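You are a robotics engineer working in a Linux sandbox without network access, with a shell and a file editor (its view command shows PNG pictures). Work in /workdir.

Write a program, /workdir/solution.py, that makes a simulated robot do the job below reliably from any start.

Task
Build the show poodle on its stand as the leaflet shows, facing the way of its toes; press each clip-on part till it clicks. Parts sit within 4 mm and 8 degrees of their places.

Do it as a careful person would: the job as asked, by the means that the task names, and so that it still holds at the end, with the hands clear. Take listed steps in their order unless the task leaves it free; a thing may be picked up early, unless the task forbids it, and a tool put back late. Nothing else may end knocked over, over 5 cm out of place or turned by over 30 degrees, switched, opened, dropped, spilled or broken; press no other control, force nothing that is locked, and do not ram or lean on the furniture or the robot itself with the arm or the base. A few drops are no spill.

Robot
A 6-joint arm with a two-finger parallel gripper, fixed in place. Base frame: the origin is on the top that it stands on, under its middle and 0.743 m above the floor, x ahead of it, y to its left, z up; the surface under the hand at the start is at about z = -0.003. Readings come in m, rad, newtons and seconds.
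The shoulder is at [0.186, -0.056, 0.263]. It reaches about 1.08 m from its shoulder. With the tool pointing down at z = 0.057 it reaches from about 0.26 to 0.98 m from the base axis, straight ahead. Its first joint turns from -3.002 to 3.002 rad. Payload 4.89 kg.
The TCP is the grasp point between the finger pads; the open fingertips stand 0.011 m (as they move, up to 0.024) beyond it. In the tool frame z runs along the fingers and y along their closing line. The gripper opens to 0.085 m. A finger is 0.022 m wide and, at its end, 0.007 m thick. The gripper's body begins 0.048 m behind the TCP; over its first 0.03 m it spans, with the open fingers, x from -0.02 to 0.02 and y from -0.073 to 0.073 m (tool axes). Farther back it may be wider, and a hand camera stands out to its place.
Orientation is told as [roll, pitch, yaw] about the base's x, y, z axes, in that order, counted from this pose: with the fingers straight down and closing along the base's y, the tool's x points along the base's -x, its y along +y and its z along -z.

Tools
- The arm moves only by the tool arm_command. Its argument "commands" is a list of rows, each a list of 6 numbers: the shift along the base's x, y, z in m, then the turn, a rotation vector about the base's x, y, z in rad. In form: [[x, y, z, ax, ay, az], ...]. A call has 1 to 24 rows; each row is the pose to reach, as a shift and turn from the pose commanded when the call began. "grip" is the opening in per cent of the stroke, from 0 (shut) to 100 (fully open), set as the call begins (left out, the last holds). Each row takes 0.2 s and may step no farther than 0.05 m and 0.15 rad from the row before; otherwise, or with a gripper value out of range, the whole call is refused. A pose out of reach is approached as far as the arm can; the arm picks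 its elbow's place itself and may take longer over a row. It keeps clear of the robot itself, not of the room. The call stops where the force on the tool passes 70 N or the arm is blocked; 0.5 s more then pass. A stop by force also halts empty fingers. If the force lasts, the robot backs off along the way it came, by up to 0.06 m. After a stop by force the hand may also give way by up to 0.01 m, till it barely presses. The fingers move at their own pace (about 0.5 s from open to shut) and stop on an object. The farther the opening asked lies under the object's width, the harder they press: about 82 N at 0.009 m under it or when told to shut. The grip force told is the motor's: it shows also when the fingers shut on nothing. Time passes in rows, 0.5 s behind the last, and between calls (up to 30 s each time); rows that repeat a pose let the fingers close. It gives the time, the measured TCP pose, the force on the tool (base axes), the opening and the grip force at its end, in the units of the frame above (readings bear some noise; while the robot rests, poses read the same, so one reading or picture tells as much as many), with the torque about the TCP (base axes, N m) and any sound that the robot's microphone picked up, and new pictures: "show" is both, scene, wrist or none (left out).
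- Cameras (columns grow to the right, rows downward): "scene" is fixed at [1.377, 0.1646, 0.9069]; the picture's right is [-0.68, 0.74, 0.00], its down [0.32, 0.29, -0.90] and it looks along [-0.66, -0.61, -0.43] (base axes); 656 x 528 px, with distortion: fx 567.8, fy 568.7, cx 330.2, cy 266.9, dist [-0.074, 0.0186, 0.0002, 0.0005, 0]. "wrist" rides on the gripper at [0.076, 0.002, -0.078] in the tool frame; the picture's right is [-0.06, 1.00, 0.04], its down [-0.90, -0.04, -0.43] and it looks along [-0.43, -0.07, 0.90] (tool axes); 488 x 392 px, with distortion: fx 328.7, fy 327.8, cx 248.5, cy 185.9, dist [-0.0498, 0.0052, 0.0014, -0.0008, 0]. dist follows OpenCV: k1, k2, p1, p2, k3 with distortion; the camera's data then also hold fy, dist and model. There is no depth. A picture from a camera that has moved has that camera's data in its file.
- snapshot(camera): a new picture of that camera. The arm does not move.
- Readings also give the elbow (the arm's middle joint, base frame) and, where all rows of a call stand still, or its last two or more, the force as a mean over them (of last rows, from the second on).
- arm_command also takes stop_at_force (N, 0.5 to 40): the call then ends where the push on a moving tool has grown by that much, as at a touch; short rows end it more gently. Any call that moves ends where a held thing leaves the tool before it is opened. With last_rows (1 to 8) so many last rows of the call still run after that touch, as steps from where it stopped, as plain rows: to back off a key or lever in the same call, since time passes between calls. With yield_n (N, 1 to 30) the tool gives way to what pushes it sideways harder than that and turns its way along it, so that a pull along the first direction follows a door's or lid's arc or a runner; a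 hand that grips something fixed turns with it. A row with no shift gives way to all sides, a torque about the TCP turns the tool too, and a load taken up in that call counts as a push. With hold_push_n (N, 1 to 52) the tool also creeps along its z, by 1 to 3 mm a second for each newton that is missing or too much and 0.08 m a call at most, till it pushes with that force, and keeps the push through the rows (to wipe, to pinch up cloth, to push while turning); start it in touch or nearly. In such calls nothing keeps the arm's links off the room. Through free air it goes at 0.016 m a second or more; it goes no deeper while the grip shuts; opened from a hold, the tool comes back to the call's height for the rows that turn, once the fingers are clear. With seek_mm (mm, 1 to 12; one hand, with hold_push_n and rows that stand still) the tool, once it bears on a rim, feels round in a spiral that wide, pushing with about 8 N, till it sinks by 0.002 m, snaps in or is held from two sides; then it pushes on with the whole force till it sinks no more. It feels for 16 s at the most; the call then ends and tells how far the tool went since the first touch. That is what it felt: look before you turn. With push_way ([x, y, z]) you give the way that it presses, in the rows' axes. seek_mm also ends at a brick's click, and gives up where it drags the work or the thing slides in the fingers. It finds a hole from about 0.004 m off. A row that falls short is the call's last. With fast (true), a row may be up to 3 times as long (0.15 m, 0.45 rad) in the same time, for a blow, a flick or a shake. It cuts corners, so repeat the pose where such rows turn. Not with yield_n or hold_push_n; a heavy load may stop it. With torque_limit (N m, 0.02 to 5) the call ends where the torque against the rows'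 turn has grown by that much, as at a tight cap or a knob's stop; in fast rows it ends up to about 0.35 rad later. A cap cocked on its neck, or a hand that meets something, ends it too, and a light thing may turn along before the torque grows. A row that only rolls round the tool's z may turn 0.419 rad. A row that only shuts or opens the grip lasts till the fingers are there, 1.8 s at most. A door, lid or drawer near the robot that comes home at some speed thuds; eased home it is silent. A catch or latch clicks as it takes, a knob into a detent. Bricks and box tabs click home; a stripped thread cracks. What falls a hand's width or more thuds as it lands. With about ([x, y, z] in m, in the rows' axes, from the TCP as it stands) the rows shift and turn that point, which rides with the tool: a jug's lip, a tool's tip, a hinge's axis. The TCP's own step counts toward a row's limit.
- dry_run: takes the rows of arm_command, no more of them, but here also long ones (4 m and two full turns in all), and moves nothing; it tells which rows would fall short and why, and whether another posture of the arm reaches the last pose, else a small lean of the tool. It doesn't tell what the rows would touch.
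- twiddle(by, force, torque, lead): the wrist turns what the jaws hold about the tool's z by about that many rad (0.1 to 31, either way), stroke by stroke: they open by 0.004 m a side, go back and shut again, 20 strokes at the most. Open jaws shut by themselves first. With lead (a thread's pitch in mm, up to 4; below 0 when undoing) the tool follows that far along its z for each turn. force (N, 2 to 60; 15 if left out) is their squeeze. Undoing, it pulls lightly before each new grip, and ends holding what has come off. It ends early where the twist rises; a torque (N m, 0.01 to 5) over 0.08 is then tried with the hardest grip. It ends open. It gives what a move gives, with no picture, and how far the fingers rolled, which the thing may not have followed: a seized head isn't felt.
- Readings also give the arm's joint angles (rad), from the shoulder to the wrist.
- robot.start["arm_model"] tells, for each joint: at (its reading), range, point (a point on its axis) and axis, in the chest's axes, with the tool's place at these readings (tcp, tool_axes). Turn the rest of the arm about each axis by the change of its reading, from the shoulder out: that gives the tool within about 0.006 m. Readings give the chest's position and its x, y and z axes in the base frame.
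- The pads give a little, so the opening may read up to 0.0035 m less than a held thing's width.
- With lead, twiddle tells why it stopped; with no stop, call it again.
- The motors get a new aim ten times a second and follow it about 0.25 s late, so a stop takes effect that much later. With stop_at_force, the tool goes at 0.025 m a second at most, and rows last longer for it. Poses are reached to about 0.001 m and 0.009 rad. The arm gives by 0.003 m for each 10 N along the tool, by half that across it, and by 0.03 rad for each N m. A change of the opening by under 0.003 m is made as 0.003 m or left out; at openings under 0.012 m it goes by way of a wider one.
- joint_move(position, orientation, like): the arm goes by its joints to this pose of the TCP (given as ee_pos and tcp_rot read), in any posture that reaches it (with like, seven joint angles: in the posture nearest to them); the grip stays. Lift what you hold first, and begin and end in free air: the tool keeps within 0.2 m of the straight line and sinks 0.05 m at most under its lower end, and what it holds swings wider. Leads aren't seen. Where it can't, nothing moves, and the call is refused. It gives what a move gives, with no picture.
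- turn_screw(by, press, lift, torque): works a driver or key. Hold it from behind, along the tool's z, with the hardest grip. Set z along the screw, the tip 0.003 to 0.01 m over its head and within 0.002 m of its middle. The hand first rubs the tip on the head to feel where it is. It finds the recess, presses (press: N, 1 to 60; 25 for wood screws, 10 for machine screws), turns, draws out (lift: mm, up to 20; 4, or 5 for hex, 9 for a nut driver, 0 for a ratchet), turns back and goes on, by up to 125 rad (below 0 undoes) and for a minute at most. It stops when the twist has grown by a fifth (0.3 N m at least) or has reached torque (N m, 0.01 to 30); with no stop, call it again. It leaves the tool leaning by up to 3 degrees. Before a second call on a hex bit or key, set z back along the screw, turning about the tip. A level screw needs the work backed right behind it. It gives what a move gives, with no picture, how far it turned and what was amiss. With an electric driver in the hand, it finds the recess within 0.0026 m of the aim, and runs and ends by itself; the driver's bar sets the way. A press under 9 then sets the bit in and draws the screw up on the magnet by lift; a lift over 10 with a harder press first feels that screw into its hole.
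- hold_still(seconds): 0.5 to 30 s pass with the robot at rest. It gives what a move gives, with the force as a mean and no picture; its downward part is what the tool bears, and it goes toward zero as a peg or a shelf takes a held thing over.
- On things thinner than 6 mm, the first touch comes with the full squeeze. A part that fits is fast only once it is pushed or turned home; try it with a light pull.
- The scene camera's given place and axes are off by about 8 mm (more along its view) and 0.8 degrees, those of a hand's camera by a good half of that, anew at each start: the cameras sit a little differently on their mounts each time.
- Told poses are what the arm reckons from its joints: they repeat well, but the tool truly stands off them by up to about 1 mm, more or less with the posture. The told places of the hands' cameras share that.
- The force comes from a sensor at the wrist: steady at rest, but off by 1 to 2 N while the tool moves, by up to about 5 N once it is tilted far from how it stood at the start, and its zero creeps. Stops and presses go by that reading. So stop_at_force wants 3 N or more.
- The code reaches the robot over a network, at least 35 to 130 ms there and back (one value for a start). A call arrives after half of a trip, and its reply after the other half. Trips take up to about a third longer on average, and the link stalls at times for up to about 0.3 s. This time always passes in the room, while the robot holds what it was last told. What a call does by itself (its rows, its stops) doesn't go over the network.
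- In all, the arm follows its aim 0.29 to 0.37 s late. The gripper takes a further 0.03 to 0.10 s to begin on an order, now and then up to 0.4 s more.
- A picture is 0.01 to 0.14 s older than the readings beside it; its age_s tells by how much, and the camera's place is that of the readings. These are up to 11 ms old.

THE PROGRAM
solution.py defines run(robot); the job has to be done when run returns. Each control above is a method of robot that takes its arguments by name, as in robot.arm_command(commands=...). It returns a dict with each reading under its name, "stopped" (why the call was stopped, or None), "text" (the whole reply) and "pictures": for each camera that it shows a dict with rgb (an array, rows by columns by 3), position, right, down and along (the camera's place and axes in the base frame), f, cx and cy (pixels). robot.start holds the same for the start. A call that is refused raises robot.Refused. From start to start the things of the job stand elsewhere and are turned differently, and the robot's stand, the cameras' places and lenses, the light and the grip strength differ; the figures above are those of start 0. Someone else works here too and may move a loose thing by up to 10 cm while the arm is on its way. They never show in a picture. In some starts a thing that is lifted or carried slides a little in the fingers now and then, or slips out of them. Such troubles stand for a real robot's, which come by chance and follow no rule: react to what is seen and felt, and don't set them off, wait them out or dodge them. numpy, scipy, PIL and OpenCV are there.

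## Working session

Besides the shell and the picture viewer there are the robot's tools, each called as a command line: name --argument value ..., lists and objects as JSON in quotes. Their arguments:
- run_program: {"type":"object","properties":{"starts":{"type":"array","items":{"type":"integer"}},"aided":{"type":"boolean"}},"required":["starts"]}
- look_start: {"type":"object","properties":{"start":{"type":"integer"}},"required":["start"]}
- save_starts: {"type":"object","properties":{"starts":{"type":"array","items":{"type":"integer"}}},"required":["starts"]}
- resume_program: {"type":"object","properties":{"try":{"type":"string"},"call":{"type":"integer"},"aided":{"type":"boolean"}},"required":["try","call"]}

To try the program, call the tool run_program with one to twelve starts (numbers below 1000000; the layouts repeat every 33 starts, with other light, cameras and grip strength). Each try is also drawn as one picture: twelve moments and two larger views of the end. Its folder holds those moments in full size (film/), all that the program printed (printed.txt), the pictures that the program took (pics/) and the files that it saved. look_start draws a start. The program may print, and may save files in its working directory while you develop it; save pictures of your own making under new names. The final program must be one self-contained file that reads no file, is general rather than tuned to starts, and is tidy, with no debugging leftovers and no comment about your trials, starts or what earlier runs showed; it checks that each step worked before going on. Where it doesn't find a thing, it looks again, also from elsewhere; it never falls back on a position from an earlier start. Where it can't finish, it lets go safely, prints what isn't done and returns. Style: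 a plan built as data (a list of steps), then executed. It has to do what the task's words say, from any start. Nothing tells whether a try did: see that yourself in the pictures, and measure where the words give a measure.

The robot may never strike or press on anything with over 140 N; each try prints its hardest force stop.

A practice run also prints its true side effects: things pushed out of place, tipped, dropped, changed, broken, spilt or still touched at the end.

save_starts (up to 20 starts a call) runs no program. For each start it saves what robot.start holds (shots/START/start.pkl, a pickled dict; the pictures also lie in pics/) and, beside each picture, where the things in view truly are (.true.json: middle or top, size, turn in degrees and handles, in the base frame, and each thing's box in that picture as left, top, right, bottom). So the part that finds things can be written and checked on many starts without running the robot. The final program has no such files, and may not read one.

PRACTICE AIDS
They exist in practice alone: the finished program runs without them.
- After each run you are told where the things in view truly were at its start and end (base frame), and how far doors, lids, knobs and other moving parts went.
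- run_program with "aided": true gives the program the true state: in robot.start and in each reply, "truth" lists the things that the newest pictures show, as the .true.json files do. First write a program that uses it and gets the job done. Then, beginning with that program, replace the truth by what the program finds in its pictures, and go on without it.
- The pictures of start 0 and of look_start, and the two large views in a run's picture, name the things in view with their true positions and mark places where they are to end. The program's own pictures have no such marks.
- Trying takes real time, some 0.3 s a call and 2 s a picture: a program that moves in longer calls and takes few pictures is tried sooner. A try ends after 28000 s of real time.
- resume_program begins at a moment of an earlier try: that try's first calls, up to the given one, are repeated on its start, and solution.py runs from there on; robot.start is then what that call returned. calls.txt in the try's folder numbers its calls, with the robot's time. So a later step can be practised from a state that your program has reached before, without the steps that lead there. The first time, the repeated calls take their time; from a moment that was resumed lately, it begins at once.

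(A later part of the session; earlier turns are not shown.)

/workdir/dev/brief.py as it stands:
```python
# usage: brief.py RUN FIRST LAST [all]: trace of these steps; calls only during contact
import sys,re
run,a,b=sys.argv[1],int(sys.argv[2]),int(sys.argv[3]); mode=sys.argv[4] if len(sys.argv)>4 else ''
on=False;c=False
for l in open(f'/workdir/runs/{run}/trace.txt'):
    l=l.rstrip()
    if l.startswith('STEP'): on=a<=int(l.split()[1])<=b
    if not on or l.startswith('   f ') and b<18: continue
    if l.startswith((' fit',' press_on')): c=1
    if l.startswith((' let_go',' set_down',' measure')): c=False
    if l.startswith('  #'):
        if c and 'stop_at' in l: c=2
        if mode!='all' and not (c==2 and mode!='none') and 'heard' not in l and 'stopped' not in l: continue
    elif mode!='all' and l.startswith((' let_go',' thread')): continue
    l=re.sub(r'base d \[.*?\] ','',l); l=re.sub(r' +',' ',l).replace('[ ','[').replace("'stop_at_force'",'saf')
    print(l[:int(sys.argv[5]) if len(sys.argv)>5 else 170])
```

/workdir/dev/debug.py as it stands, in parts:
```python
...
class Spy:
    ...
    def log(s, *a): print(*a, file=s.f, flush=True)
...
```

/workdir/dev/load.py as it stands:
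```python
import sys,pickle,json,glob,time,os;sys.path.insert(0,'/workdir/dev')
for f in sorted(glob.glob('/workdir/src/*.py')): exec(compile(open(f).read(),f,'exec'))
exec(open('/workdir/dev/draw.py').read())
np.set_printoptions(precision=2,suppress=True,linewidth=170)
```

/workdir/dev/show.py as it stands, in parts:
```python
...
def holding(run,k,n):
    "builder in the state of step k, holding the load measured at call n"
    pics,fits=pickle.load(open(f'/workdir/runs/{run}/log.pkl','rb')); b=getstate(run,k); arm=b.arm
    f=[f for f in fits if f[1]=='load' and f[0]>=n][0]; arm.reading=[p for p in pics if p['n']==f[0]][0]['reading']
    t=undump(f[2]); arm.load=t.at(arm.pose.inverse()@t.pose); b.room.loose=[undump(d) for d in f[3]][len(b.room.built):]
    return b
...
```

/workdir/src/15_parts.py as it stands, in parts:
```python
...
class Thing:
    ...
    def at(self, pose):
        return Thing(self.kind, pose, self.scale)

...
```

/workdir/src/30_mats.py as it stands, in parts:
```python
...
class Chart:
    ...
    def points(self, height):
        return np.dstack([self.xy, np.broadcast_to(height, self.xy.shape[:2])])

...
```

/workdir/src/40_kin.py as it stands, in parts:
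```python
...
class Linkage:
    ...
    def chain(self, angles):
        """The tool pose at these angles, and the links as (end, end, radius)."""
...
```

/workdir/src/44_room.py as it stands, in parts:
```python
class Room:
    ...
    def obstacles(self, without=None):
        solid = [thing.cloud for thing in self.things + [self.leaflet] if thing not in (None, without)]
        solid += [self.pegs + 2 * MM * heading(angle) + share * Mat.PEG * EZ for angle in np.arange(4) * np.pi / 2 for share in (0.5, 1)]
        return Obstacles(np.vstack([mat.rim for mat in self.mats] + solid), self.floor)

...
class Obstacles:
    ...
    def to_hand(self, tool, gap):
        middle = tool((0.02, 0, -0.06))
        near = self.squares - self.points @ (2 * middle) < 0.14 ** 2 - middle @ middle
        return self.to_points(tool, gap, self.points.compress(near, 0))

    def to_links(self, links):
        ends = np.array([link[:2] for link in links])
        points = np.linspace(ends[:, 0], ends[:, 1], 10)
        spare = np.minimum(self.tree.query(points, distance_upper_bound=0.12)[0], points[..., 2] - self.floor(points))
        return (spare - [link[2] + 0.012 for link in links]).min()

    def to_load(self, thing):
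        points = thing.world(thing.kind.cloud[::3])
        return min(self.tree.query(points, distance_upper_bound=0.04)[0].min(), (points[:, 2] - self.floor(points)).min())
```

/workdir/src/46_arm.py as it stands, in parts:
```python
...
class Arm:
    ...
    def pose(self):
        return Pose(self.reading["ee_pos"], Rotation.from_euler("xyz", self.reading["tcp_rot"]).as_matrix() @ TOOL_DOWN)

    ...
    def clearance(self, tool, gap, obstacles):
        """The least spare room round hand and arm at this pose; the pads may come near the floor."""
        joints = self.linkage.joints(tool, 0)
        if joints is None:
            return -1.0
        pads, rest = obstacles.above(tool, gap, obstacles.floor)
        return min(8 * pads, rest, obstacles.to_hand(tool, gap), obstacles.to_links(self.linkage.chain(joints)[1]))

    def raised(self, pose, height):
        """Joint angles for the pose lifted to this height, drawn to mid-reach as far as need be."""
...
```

View /tmp/a.png

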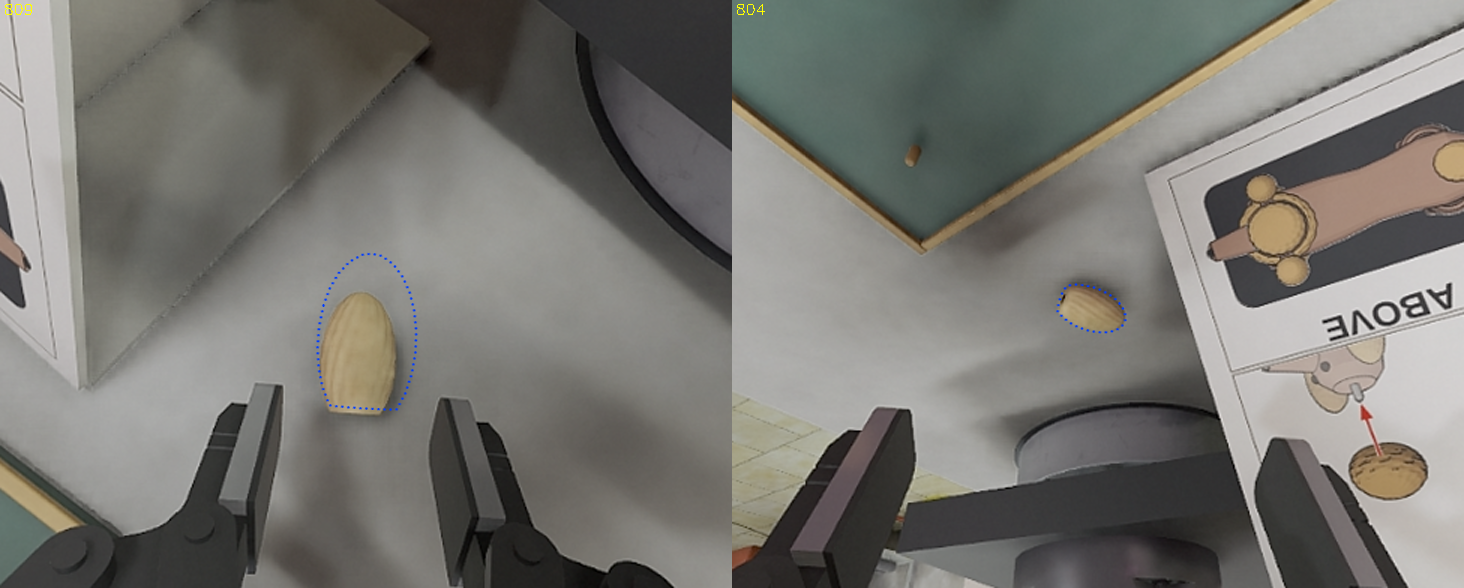

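```bash
cd /workdir && cat > dev/moves.py <<'E'
# usage: moves.py RUN name...: true places over time when they change
import pickle,sys,numpy as np
pics,fits=pickle.load(open(f'/workdir/runs/{sys.argv[1]}/log.pkl','rb')); last={}
for p in pics:
    for u in p['truth'] or []:
        if any(n in u['name'] for n in sys.argv[2:]):
            c=np.array(u['centre']); o=last.get(u['name'])
            if o is None or np.linalg.norm(c-o[0])>.0015 or abs(u['yaw']-o[1])>1.5: print(o and o[2],'-',p['n'],u['name'],(c*1e3).round(1),u['yaw'],u['tilt']); last[u['name']]=[c,u['yaw'],p['n']]
            else: o[2]=p['n']
E
python3 dev/moves.py 019_start32 neck mane head collar mat; sed -n 1,100p runs/019_start32/trace.txt | grep -E "#(5[0-9]|6[0-9]) " | cut -c1-140; cat > /tmp/t.py <<'E'
__name__='x'; exec(open('/workdir/dev/show.py').read())
b=holding('019_start32',6,360); arm=b.arm; room=b.room; print(arm.pose.p,arm.joints)
ob=room.obstacles(); print(arm.clearance(arm.pose,arm.gap,ob), ob.to_load(arm.held), ob.to_hand(arm.pose,arm.gap), ob.to_links(arm.linkage.chain(arm.joints)[1]))
for h in np.arange(.06,.5,.035):
    j=arm.raised(arm.pose,h); p=arm.linkage.chain(j)[0]; print(round(h,2),p.p, j,round(arm.clearance(p,.0218,ob),4), round(ob.to_hand(p,.0218),4),round(ob.to_links(arm.linkage.chain(j)[1]),4), round(ob.to_load(arm.load.at(p@arm.load.pose)),4))
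print(room.leaflet.pose.p, room.leaflet.pose.R, room.leaflet.kind.points.max(0))
E
python3 /tmp/t.py
```

```text
None - 1 poodle neck [ 392. -149.   29.] -55.0 0
None - 1 mane ring [ 563. -178.   19.] -66.0 0
None - 1 model collar [ 629. -296.    4.] -130.0 0
None - 1 poodle head [ 444. -287.   34.] 118.0 0
62 - 70 poodle neck [ 394. -157.   29.] -55.0 0
62 - 70 mane ring [ 570. -191.   19.] -65.0 0
62 - 70 model collar [ 635. -298.    4.] -119.0 0
62 - 70 poodle head [ 447. -294.   34.] 119.0 0
  #51 t81 21 [ -34.  -148.2   -2.8] {'grip': 100.0} -> [ 411.5 -600.1  230.5] F [0.7, 0.7, -0.9] gap 85.1/0 
  #52 t83 4 [-7.5 -9.5  2.6] {'grip': 100.0} -> [ 404.2 -609.8  232.7] F [0.9, -0.1, -1.2] gap 85.1/0 
  #53 pic look
  #55 t118 19 [ -47.8  409.1 -133.5] {'grip': 100.0} -> [ 357.  -201.4   99.4] F [1.4, 2.2, -1.0] gap 85.1/0 
  #56 pic look
  #58 t122 17 [10.4 16.  -0.3] {'grip': 100.0} -> [ 367.2 -185.2   99.4] F [0.4, -0.9, -0.7] gap 85.1/0 
  #59 pic look
  #61 t127 6 [-10.3  -5.3 -29.3] {'grip': 60.9} -> [ 356.6 -190.5   70.2] F [0.1, 0.5, -0.1] gap 52.4/0 
  #62 pic pick
  #63 t130 10 [  0.3   0.  -33.4] {'stop_at_force': 6} -> [ 356.8 -190.5   38.3] F [-0.2, 0.1, 0.9] gap 52.4/0 {'stopped': 'row 10force'}
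  #64 t131 2 [ 0.1  0.  -1.5]  -> [ 356.7 -190.5   38.2] F [-0.6, 0.5, 4.8] gap 52.4/1 
  #65 t132 2 [ 0.2  0.  -1.4]  -> [ 356.6 -190.    37.9] F [0.9, 1.8, 4.6] gap 52.4/3 
  #66 t134 2 [ 0.3 -0.5 -1.1]  -> [ 357.7 -191.1   38. ] F [-5.7, 2.3, 30.2] gap 53.1/8 
  #67 t135 3 [0. 0. 0.] {'grip': 29.1} -> [ 359.  -192.    41.2] F [3.3, 2.9, 24.4] gap 29.7/49 
  #68 t137 4 [ 0.  0. 16.]  -> [ 357.3 -191.2   50.6] F [0.3, -0.3, -0.4] gap 29.7/49 
  #69 t138 3 [ 0.  0. 20.]  -> [ 356.7 -191.1   70.3] F [-0.2, 0.1, -1.4] gap 29.7/49 
[ 0.15 -0.84  0.06] [-1.61  1.26  0.5   1.55  1.62 -0.24]
0.013201725211588276 0.03488018195904802 0.013201725211588276 0.01363233673830308
0.06 [ 0.15 -0.84  0.06] [-1.61  1.26  0.5   1.55  1.62 -0.24] 0.0132 0.0132 0.0136 0.0349
0.1 [ 0.15 -0.84  0.1 ] [-1.61  1.23  0.47  1.5   1.62 -0.24] 0.0106 0.0106 0.0208 0.0673
0.13 [ 0.15 -0.84  0.13] [-1.61  1.22  0.41  1.42  1.62 -0.24] 0.017 0.017 0.0259 0.1023
0.16 [ 0.15 -0.84  0.17] [-1.61  1.21  0.33  1.34  1.62 -0.24] 0.0217 0.0217 0.0269 0.1373
0.2 [ 0.14 -0.8   0.2 ] [-1.62  1.01  0.65  1.45  1.62 -0.25] 0.0189 0.0189 0.1897 0.1723
0.24 [ 0.14 -0.8   0.24] [-1.62  1.    0.57  1.37  1.62 -0.25] 0.0417 0.0417 0.1897 0.2073
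0.27 [ 0.14 -0.8   0.27] [-1.62  1.01  0.47  1.27  1.62 -0.25] 0.0455 0.0455 0.1897 0.2423
0.31 [ 0.14 -0.8   0.31] [-1.62  1.04  0.31  1.15  1.62 -0.25] 0.0515 0.0515 0.1897 0.2773
0.34 [ 0.14 -0.76  0.34] [-1.63  0.86  0.57  1.22  1.63 -0.26] 0.054 0.054 0.1897 0.3123
0.38 [ 0.14 -0.76  0.37] [-1.63  0.89  0.41  1.1   1.63 -0.26] 0.1897 0.992 0.1897 0.3473
0.41 [ 0.13 -0.72  0.41] [-1.64  0.74  0.59  1.13  1.63 -0.26] 0.1897 0.992 0.1897 0.3823
0.44 [ 0.13 -0.72  0.44] [-1.64  0.79  0.41  1.    1.63 -0.26] 0.1897 0.992 0.1897 0.4173
0.48 [ 0.13 -0.68  0.48] [-1.65  0.66  0.54  1.    1.63 -0.27] 0.1897 0.992 0.1897 0.4523
[ 0.29 -0.53 -0.  ] [[ 0.11 -0.99  0.  ]
 [ 0.99  0.11  0.  ]
 [-0.    0.    1.  ]] [0.22 0.2  0.27]
```

View /workdir/runs/019_start32/film.png

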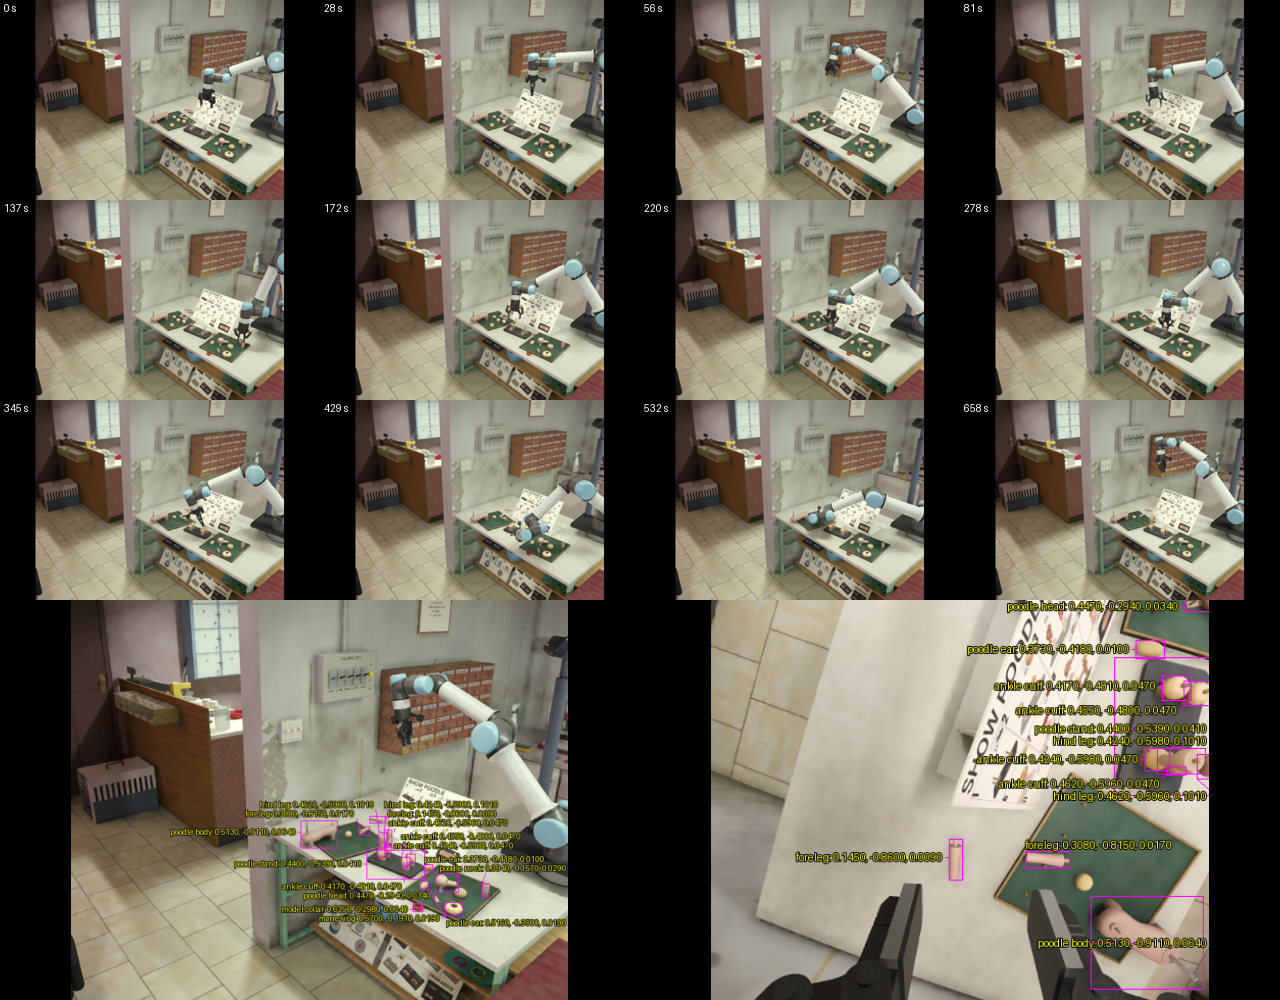

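```bash
cd /workdir && python3 dev/brief.py 019_start4 14 18 none 130 | grep -v "^ home" | tail -n +5 | head -24; python3 dev/show.py 019_start4 /tmp/a.png 1057 1057r; python3 dev/show.py 019_start32 /tmp/b.png 62r 59; python3 -c "
import cv2,numpy as np
cv2.imwrite('/tmp/a.png',np.vstack([cv2.imread('/tmp/a.png'),cv2.imread('/tmp/b.png')]))"
```

```text
 #1059 t1624 4 [-2.6 -1.3 -8.2] {saf: 6} -> [381.6 -204.5 35.7] F [0.6, -0.6, 0.0] gap 40.3/0 {'stopped': 'row 3:force'}
 #1060 t1626 4 [-3. -1.7 -7.4] {saf: 6} -> [380.8 -205.9 34.5] F [0.3, -0.3, -0.2] gap 40.3/0 {'stopped': 'row 3:force'}
 gap 40.3/0 False
 TROUBLE the fingers did not get hold of it
 measure ear [369.6 -212.3 7.2] moved [-0.8 -0.4 -0.2] tilt 86 err [-0.4 -0.3 0.2] truetilt 86 like 0.83 views 2
 grasp w24.1 o30.1 m-36.4 tilt45 slant131 2
 #1073 t1646 8 [-8.3 -17.8 -18.7] {saf: 6} -> [382.3 -187.7 28.2] F [-0.3, -0.4, -0.2] gap 30.4/0 {'stopped': 'row 8:force'}
 #1074 t1647 3 [-2.2 -3.7 -5.4] {saf: 6} -> [381.6 -189. 27.6] F [-0.7, -1.0, 1.3] gap 30.7/0 {'stopped': 'row 3:force'}
 #1075 t1648 3 [-1.5 -2.4 -4.8] {saf: 6} -> [381.9 -189.3 27.6] F [-0.5, -0.8, 1.0] gap 30.7/0 {'stopped': 'row 3:force'}
 gap 30.7/0 False
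 TROUBLE the fingers did not get hold of it
 measure ear [368.7 -212.7 7.4] moved [-1. -0.6 0.2] tilt 86 err [-0.3 -0.7 0.4] truetilt 85 like 0.83 views 2
 grasp w24.3 o34.3 m-37.0 tilt33 slant116 2
 #1091 t1680 8 [-7.9 -10.8 -21.5] {saf: 6} -> [381.9 -193.1 32.4] F [0.1, -0.8, 1.0] gap 33.9/0 {'stopped': 'row 7:force'}
 #1092 t1681 3 [-3.2 -3.1 -6.5] {saf: 6} -> [381.7 -193.4 32.4] F [-0.3, -1.0, 1.0] gap 33.9/0 {'stopped': 'row 3:force'}
 #1093 t1682 3 [-3. -2.8 -6.5] {saf: 6} -> [381.5 -193.6 32.4] F [-0.5, -1.2, 1.1] gap 33.9/0 {'stopped': 'row 3:force'}
 gap 33.9/0 False
 TROUBLE the fingers did not get hold of it
 measure ear [368.4 -212.5 7.6] moved [-0.3 0. 0.3] tilt 85 err [0.4 -0.5 0.6] truetilt 85 like 0.79 views 4
 grasp w24.3 o30.3 m-35.8 tilt26 slant97 2
 #1113 t1714 8 [-10.4 -2.6 -21.9] {saf: 6} -> [381.5 -202.4 34.2] F [0.2, -0.5, 1.2] gap 30.1/0 {'stopped': 'row 8:force'}
 #1114 t1715 3 [-1.8 -0.7 -6.3] {saf: 6} -> [381.9 -202.4 34.2] F [-0.1, -0.6, 1.4] gap 30.1/0 {'stopped': 'row 3:force'}
 #1115 t1716 3 [-2.2 -0.7 -6.3] {saf: 6} -> [382.3 -202.7 33.7] F [-0.3, -0.8, 1.0] gap 30.4/0 {'stopped': 'row 3:force'}
 gap 30.4/0 False
```

View /tmp/a.png

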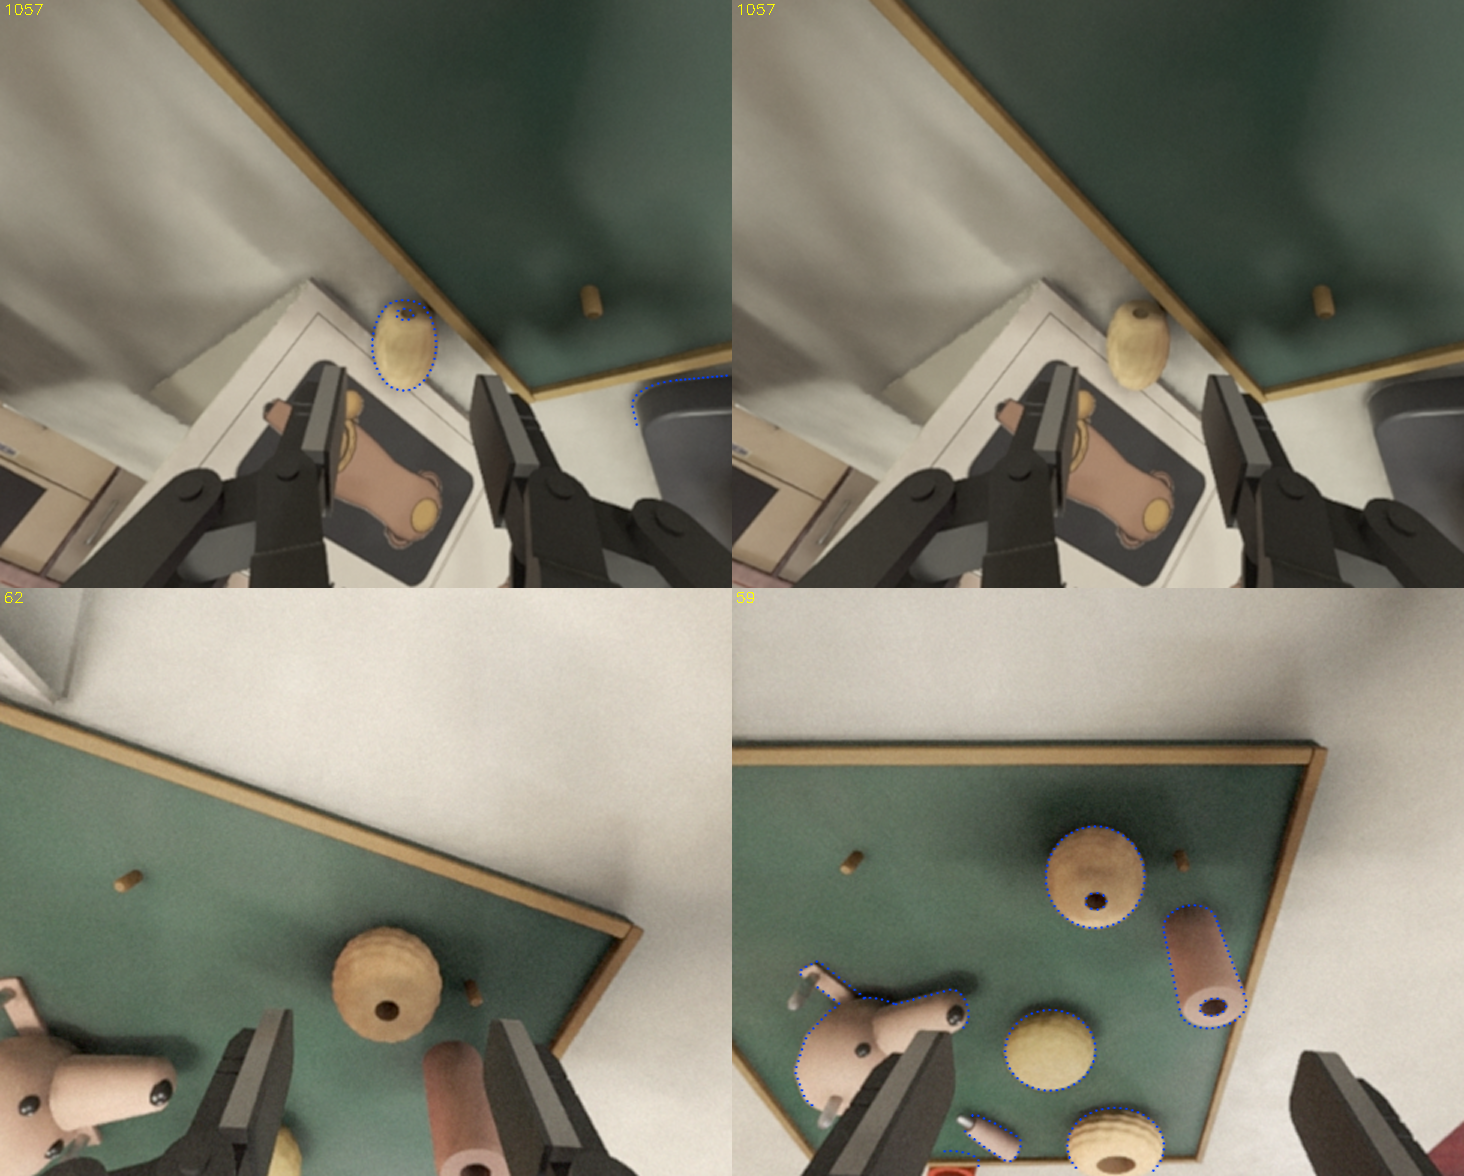

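```bash
cd /workdir && grep -c "^ press_on" runs/019*/trace.txt | tr '\n' ' '; grep -c "seek_mm" runs/019*/trace.txt | cut -d: -f2| tr '\n' ' '; echo; python3 dev/moves.py 019_start4 stand; python3 dev/moves.py 019_start1 stand; grep -h -B3 "snap" runs/019_start4/trace.txt | cut -c1-120 | head -40
```

```text
runs/019_start1/trace.txt:0 runs/019_start2/trace.txt:0 runs/019_start25/trace.txt:0 runs/019_start28/trace.txt:0 runs/019_start29/trace.txt:0 runs/019_start3/trace.txt:0 runs/019_start32/trace.txt:0 runs/019_start4/trace.txt:0 runs/019_start7/trace.txt:0 runs/019_start9/trace.txt:0 0 0 0 0 0 0 0 1 0 0 
None - 1 poodle stand [ 498. -367.   36.] 94.0 0
626 - 643 poodle stand [ 498. -360.   36.] 92.0 0
None - 1 poodle stand [ 376. -517.   32.] -166.0 0
566 - 588 poodle stand [ 375. -515.   32.] -167.0 0
  #368 t583 7 [-0.2  0.8 -8.7] {'stop_at_force': 6} -> [ 483.2 -422.8  139. ] F [0.9, -0.8, 0.9] gap 32.3/19 
  #369 t584 6 [  0.    0.  -14.2] {'stop_at_force': 12} -> [ 483.3 -423.   124.1] F [-0.1, -0.2, -0.2] gap 32.3/18 
  #370 t586 2 [-0.  -0.  -2.7]  -> [ 483.3 -423.2  122.5] F [0.1, -0.2, 2.4] gap 32.3/18 
  #371 t587 2 [ 0.  -0.  -2.7]  -> [ 483.9 -423.1  121.7] F [1.8, 0.4, 7.1] gap 32.3/18 {'heard': 'snap'}
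--
  #430 t673 6 [  0.    0.  -14.2] {'stop_at_force': 12} -> [ 519.8 -420.3  123.7] F [0.1, 0.0, -0.5] gap 32.6/19 
  #431 t674 2 [ 0.   0.  -2.7]  -> [ 520.1 -421.   123. ] F [-0.4, 0.3, 4.5] gap 32.6/19 
  #432 t675 2 [-0.1  0.  -2.7]  -> [ 520.2 -421.2  122.7] F [-1.4, 1.8, 8.4] gap 32.6/19 
  #433 t676 2 [-0.2  0.3 -2.7]  -> [ 519.8 -420.7  121.9] F [-2.5, 0.5, 13.8] gap 32.6/19 {'heard': 'snap'}
--
  #502 t797 6 [  0.    0.  -13.3] {'stop_at_force': 12} -> [ 477.8 -311.9  125.7] F [0.6, -0.4, -0.1] gap 21.8/19 
  #503 t798 2 [ 0.1 -0.  -2.7]  -> [ 478.1 -312.4  124.5] F [0.0, 0.2, 4.3] gap 21.8/20 
  #504 t799 2 [-0.   0.  -2.7]  -> [ 478.2 -312.6  124.4] F [-1.3, 1.4, 9.7] gap 21.8/20 
  #505 t800 2 [-0.2  0.2 -2.7]  -> [ 478.2 -312.5  123.2] F [-3.6, 3.3, 15.1] gap 21.8/20 {'heard': 'snap'}
--
  #591 t927 2 [ 0.  -0.  -2.7]  -> [ 513.2 -309.8  124. ] F [-0.1, -0.3, 2.8] gap 21.8/19 
  #592 t928 2 [-0.   0.  -2.7]  -> [ 513.4 -310.1  123.9] F [-1.1, 0.9, 9.7] gap 21.8/18 
  #593 t929 2 [-0.2  0.2 -2.7]  -> [ 514.  -310.4  123.5] F [0.0, 0.3, 14.1] gap 21.8/18 
  #594 t930 2 [ 0.   0.1 -2.7]  -> [ 513.9 -310.2  122.6] F [-2.8, 0.2, 19.4] gap 21.8/19 {'heard': 'snap'}
--
  #829 t1270 2 [0.1 0.1 3.6]  -> [ 495.3 -300.7  257.4] F [1.2, -0.9, 0.2] gap 45.4/19 
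  #830 t1271 2 [ 0.1 -0.1 -2.7]  -> [ 495.7 -300.8  257.3] F [1.5, -0.3, 4.2] gap 45.4/20 
  #831 t1272 2 [ 0.2  0.  -2.7]  -> [ 495.8 -300.6  256.6] F [-0.2, 1.2, 10.4] gap 45.4/19 
  #832 t1273 2 [-0.1  0.2 -2.7]  -> [ 495.9 -300.6  252.4] F [-0.5, 0.6, 6.2] gap 45.4/19 {'heard': 'snap'}
--
  #1035 t1587 8 [-0.5 -0.3 -9.6] {'stop_at_force': 6} -> [ 455.1 -309.6  265.4] F [0.2, 0.3, -0.8] gap 22.7/20 
  #1036 t1588 5 [  0.   0. -10.] {'stop_at_force': 12} -> [ 455.3 -309.2  255.4] F [0.4, 0.1, -0.4] gap 22.7/20 
  #1037 t1590 2 [ 0.   0.  -2.7]  -> [ 455.3 -309.4  253.6] F [-0.2, -0.2, 2.4] gap 22.7/20 
  #1038 t1590 2 [-0.  -0.  -2.7]  -> [ 455.2 -309.3  252.3] F [0.6, 0.9, 5.8] gap 22.7/20 {'heard': 'snap'}
```

```bash
cd /workdir && python3 dev/brief.py 019_start4 8 8 '' 150 | tail -22; python3 dev/brief.py 019_start1 7 7 '' 110 | tail -9; python3 dev/show.py 019_start4 /tmp/a.png 618 626 2>&1 | tail -1
```

```text
 seated body d [0.4 7.7 -0.3] rot [-0.1 -0.2 -2.7] err [-0.1 -0.4 -0.1] truetilt 0
 measure body [498.2 -358.1 177.3] moved [0.3 0.2 0.4] tilt 1 err [0.2 -0.1 0.3] truetilt 0 like 0.92 views 2
 grasp w51.3 o67.3 m2.5 tilt1 slant0 1
 gap 51.8/21 True
 load d [0.3 0.1 0. ] rot [-0.3 -1.7 0.4] slant 1.8 agree 0.74 err [0.4 -0.2 -0.2] truetilt 0
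 fit
 load d [-0. 0. 0.] rot [-0.1 0. -0.1] slant 1.8 agree 0.77 err [0.4 -0.8 0.8] truetilt 2
 model d [0. 6.7 -0. ] yaw -2.24 agree 0.89 True err [-0.2 -0.4 2.3] truetilt 0
 home [497.9 -359.7 167.6]
 load d [0.1 0. 0.4] rot [-0.1 -0.2 -0. ] slant 2.0 agree 0.74 err [-0.2 -0. -0.3] truetilt 2
 model d [-0.1 0.3 0. ] yaw -0.04 agree 0.96 True err [-0.3 -0.1 2.3] truetilt 0
 home [497.8 -359.3 168. ]
 #672 t1051 7 [0.2 0.9 -8.9] {saf: 6} -> [497.3 -358.1 175.4] F [-0.2, 2.3, 0.6] gap 51.8/21
 #673 t1052 2 [-0. 0.3 1. ] -> [497.2 -358.1 175.9] F [0.6, 0.0, -1.9] gap 51.8/21
 #674 t1054 3 [0. 0. -5.9] {saf: 12} -> [497.2 -357.9 169.9] F [-1.0, 3.2, -0.8] gap 51.8/21
 #675 t1055 2 [-0.1 0.5 0.5] -> [497.1 -357.7 170.3] F [-0.1, 0.8, -2.1] gap 51.8/21
 #676 t1056 2 [-0. 0.1 -2.7] -> [497. -357.9 168.6] F [0.5, -0.8, 0.4] gap 51.8/22
 #677 t1057 2 [0.1 -0.1 -1.7] -> [497.1 -357.9 168.3] F [0.4, 0.1, 4.0] gap 51.8/20
 #678 t1058 2 [0.1 -0. -1.1] -> [497.3 -358. 168.3] F [-0.4, 0.5, 6.9] gap 51.8/21
 #679 t1059 2 [-0.1 0. 3.4] -> [497.1 -357.9 168.4] F [-0.1, -0.3, 0.4] gap 51.8/20
 #680 t1060 2 [-0. -0.1 1. ] -> [497. -357.9 168.9] F [0.3, -0.2, -1.9] gap 51.8/20
 seated body d [-0.5 1. -0.2] rot [0. 0.5 -0.1] err [-0.3 -0.2 -0. ] truetilt 0
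 #576 t852 2 [-0.2 0.4 -2.7] -> [320.4 -513. 115.2] F [-1.9, 4.1, 32.0] gap 20.3/58
 #577 t853 2 [-0.3 0.6 -2.7] -> [320.3 -513.2 115.1] F [-0.9, 3.6, 35.9] gap 20.3/57
 #578 t854 2 [-0.1 0.5 -2.7] -> [320.6 -513.5 114.6] F [1.3, 1.6, 41.2] gap 19.9/59
 #579 t855 2 [0.2 0.2 -2.7] -> [320.1 -512.6 113.5] F [-0.6, 4.8, 45.0] gap 19.9/58 {'heard': 'snap'}
 #580 t856 3 [-0.1 0.7 16.9] -> [319.7 -511.3 113.3] F [1.5, -4.4, 4.4] gap 19.9/56
 #581 t857 2 [0.3 -0.7 1.5] -> [319.7 -511.3 113.3] F [-0.5, -3.1, 2.6] gap 19.9/57
 #582 t858 2 [-0. -0.5 0.8] -> [319.8 -510.7 113.3] F [-0.1, -2.7, 0.0] gap 19.9/57
 #583 t859 2 [0. -0.4 -0.2] -> [319.8 -510.9 113.3] F [-0.4, 1.5, 1.5] gap 19.9/57
 seated foreleg d [-0.7 1.1 0.3] rot [-0. 0.1 4.1] err [-0.6 -0.8 0.4] truetilt 0
```

```bash
cd /workdir && python3 dev/brief.py 019_start4 8 8 all 150 | grep -v "^ home" | sed -n 12,48p
```

```text
 gap 51.5/21 True
 #616 t962 4 [0. 0. 16.] -> [731.7 -635.3 63.7] F [-0.2, -0.1, -2.7] gap 51.5/21
 #617 t964 3 [0. 0. 20.] -> [731.9 -635.1 84.3] F [0.0, 0.3, -2.3] gap 51.5/21
 #618 pic pick
 load d [-1. 0.2 -0.1] rot [0.1 1.4 0. ] slant 10.4 agree 0.76 err [-2.1 -0. 0.2] truetilt 4
 fit
 #620 t969 21 [-177.8 192.6 123.2] -> [554.2 -442.3 207.2] F [0.5, -0.8, -1.9] gap 51.2/20
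 #621 t971 5 [-56.8 73.8 -12.7] -> [497.1 -368.8 193.9] F [0.6, -0.5, -2.2] gap 51.2/20
 #622 pic align
 load d [3.3 0. -0.2] rot [-0.3 0.5 0.8] slant 9.8 agree 0.77 err [-1.7 -1.2 -0.3] truetilt 5
 model d [-0.4 -0.2 0. ] yaw -0.08 agree 0.70 True err [-0.5 -0.3 2.3] truetilt 0
 #623 t972 3 [0.2 -3.4 -9.8] -> [497.8 -371.9 185.2] F [0.5, 0.0, -1.4] gap 51.2/20
 #624 t973 2 [-0.5 -0.3 -1.1] -> [497.1 -372.7 183.7] F [0.5, -0.4, -1.6] gap 51.2/20
 #625 t974 2 [0.2 0.5 0.4] -> [497.8 -371.7 184.3] F [0.3, -0.3, -1.7] gap 51.2/20
 #626 pic align
 load d [-0.3 -0.1 0.1] rot [-0. 0.3 -0.2] slant 9.6 agree 0.78 err [-2.1 -1.2 -0.1] truetilt 6
 model d [0.3 0.3 0. ] yaw 0.12 agree 0.77 True err [-0.2 -0. 2.3] truetilt 0
 #627 t976 2 [-0.2 0. -2.1] -> [497.7 -371.7 181.7] F [0.6, -0.6, -1.6] gap 51.2/20
 #628 t977 2 [-0.1 0. 0.5] -> [497.3 -372.5 182.4] F [0.3, -0.1, -1.7] gap 51.2/20
 #629 t978 2 [0.3 0.8 -0.2] -> [496.8 -371.2 181.9] F [0.6, -0.6, -1.7] gap 51.2/20
 thread
 #630 t980 7 [0.8 -0.5 -8.7] {saf: 6} -> [499.2 -371.5 177.9] F [0.6, -0.4, -1.5] gap 51.2/20 {'stopped': 'row 7:force'}
 #631 t981 5 [-1.6 -0.2 -4.7] {saf: 6} -> [499.7 -371.8 176.6] F [1.3, -0.3, -0.9] gap 51.2/20 {'stopped': 'row 5:force'}
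 #632 t983 4 [-2.1 0.1 -3.4] {saf: 6} -> [499.8 -371.7 176.4] F [1.1, -0.2, -0.4] gap 51.2/21 {'stopped': 'row 4:force'}
 #633 t1001 4 [0. 0. 0.] {'hold_push_n': 8, 'seek_mm': 4, 'push_way': [0, 0, -1]} -> [498.8 -367.2 164.7] F [-2.4, -1.4, 4.8] gap 50.9/19 {'the tool w
 #634 t1002 2 [-0.5 -0.1 2.5] -> [498.4 -367.3 164.7] F [-1.0, -0.8, -0.5] gap 50.9/20
 #635 t1003 2 [-0.2 -0. -2.2] -> [498.4 -367.3 164.7] F [-2.6, -2.0, 3.9] gap 50.9/19
 #636 t1004 2 [-0.5 -0.2 -1.1] -> [498.5 -367.5 164.7] F [-2.0, 1.0, 6.3] gap 50.9/19
 #637 t1005 2 [-0.4 0.2 3. ] -> [498.2 -367.4 164.7] F [2.6, -2.0, -0.7] gap 50.9/20
 #638 t1006 2 [0.3 -0.2 0.4] -> [498.4 -367.4 165.1] F [1.3, -1.0, -2.2] gap 50.9/19
 let_go
 #639 t1008 3 [0. 0. 0.] {'grip': 72.5} -> [498.3 -367.4 165. ] F [0.6, -0.5, -0.7] gap 61.4/0
 #640 t1010 6 [-1.3 -8.1 47.3] -> [496.4 -374.6 212.7] F [0.6, -0.2, -1.1] gap 61.4/0
 #642 t1012 9 [7.4 52.9 92. ] {'grip': 100.0} -> [504.4 -322.4 304.2] F [0.1, -0.7, -0.8] gap 85.1/0
 #643 pic look
 #645 t1017 17 [91.3 -44.7 -34.5] {'grip': 100.0} -> [595. -366.4 269.5] F [1.3, -1.0, 1.2] gap 85.1/0
 #646 pic look
```

```bash
cd /workdir && python3 dev/brief.py 019_start4 8 8 none 150 | head -4; for s in 1 3 7 28 29; do python3 dev/brief.py 019_start$s 8 8 none 150 | grep -E "measure|grasp|load" | cut -c1-110; done
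```

```text
STEP 8 body call 604 t 942 cpu 110
 measure body [736. -633.1 58.9] moved [-0.5 1.4 0.5] tilt 5 err [-0. 0.9 0.9] truetilt 4 like 0.93 views 2
 grasp w51.5 o67.5 m7.2 tilt7 slant12 0
 gap 51.5/21 True
 measure body [371.9 -860.1 56.2] moved [-56.9 -40.2 0.5] tilt 1 err [-1.1 -0.1 0.2] truetilt 0 like 0.95 view
 grasp w48.3 o64.3 m7.9 tilt1 slant0 0
 load d [0.1 0. 0.9] rot [0.1 -0.1 -0.1] slant 0.4 agree 0.80 err [-1. -0.5 -1.1] truetilt 0
 load d [-0.1 0.4 0.2] rot [-0.4 -0.3 -0. ] slant 0.5 agree 0.77 err [-0.5 -0.4 -1.7] truetilt 0
 load d [-0.2 0. 0. ] rot [0.1 -0. -0. ] slant 0.6 agree 0.77 err [-0.5 -0.2 -1.2] truetilt 1
 measure body [711.5 -621.3 60.2] moved [0.5 -0. 0.2] tilt 4 err [0.5 0.7 1.2] truetilt 4 like 0.87 views 2
 grasp w51.8 o67.8 m5.0 tilt16 slant15 0
 load d [0.6 0.7 0.1] rot [0.3 -0.7 -0.1] slant 15.2 agree 0.65 err [-0.2 -0.5 0.6] truetilt 4
 load d [-0.3 0.6 0.3] rot [0.4 0.4 0. ] slant 15.6 agree 0.68 err [-1. -0.3 0.9] truetilt 1
 load d [0.1 0.2 0.2] rot [0.5 -0.2 -0. ] slant 16.1 agree 0.70 err [-1.4 -0.8 0.9] truetilt 1
 measure body [633.1 -700.3 62.6] moved [0.8 -0.2 0.5] tilt 0 err [-0.9 -0.3 0.6] truetilt 0 like 0.91 views 2
 grasp w52.3 o68.3 m7.5 tilt0 slant0 0
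 load d [-0.2 0.3 1.2] rot [-0.6 -0.5 0. ] slant 0.7 agree 0.75 err [0.2 -0.6 -1.2] truetilt 0
 load d [0.2 -0.2 -0.2] rot [0.2 -0.4 0.1] slant 0.9 agree 0.72 err [-0.1 -0.7 -0.3] truetilt 1
 load d [-0.3 -0. -0.1] rot [0. 0. 0.] slant 0.9 agree 0.71 err [-0.8 0.1 -0.8] truetilt 0
 measure body [657.6 -510.4 63.5] moved [-0.1 0.1 0.5] tilt 4 err [-0.4 -0.4 1.5] truetilt 4 like 0.87 views 2
 grasp w51.9 o67.9 m7.9 tilt4 slant0 0
 load d [-0.2 0.3 0.9] rot [-0.6 -0.3 -0.1] slant 0.8 agree 0.70 err [0.3 -0.2 -0.6] truetilt 4
 load d [-0.3 -0.1 1. ] rot [-0. 1.1 -0.3] slant 1.1 agree 0.69 err [-0.9 0.8 -1.6] truetilt 1
 load d [0.1 0. -0.3] rot [-0.1 -0.2 0. ] slant 1.1 agree 0.69 err [-0.7 0.3 -1.2] truetilt 1
 measure body [571.6 714.2 54.9] moved [-0.3 0.1 -0. ] tilt 4 err [0.6 -0.8 0.9] truetilt 4 like 0.94 views 2
 grasp w51.3 o67.3 m7.6 tilt4 slant0 0
 load d [0.5 -0. -0.1] rot [-0.1 -1.5 0.2] slant 1.2 agree 0.73 err [-0.1 -0. -0.1] truetilt 4
 load d [-0.2 0.2 0.1] rot [-0.3 -0.2 -0.1] slant 1.4 agree 0.75 err [-0.1 -0.1 0.4] truetilt 1
 load d [0.4 -0.1 0.1] rot [0.1 -0. 0.1] slant 1.5 agree 0.76 err [-0.1 -0.2 0. ] truetilt 2
```

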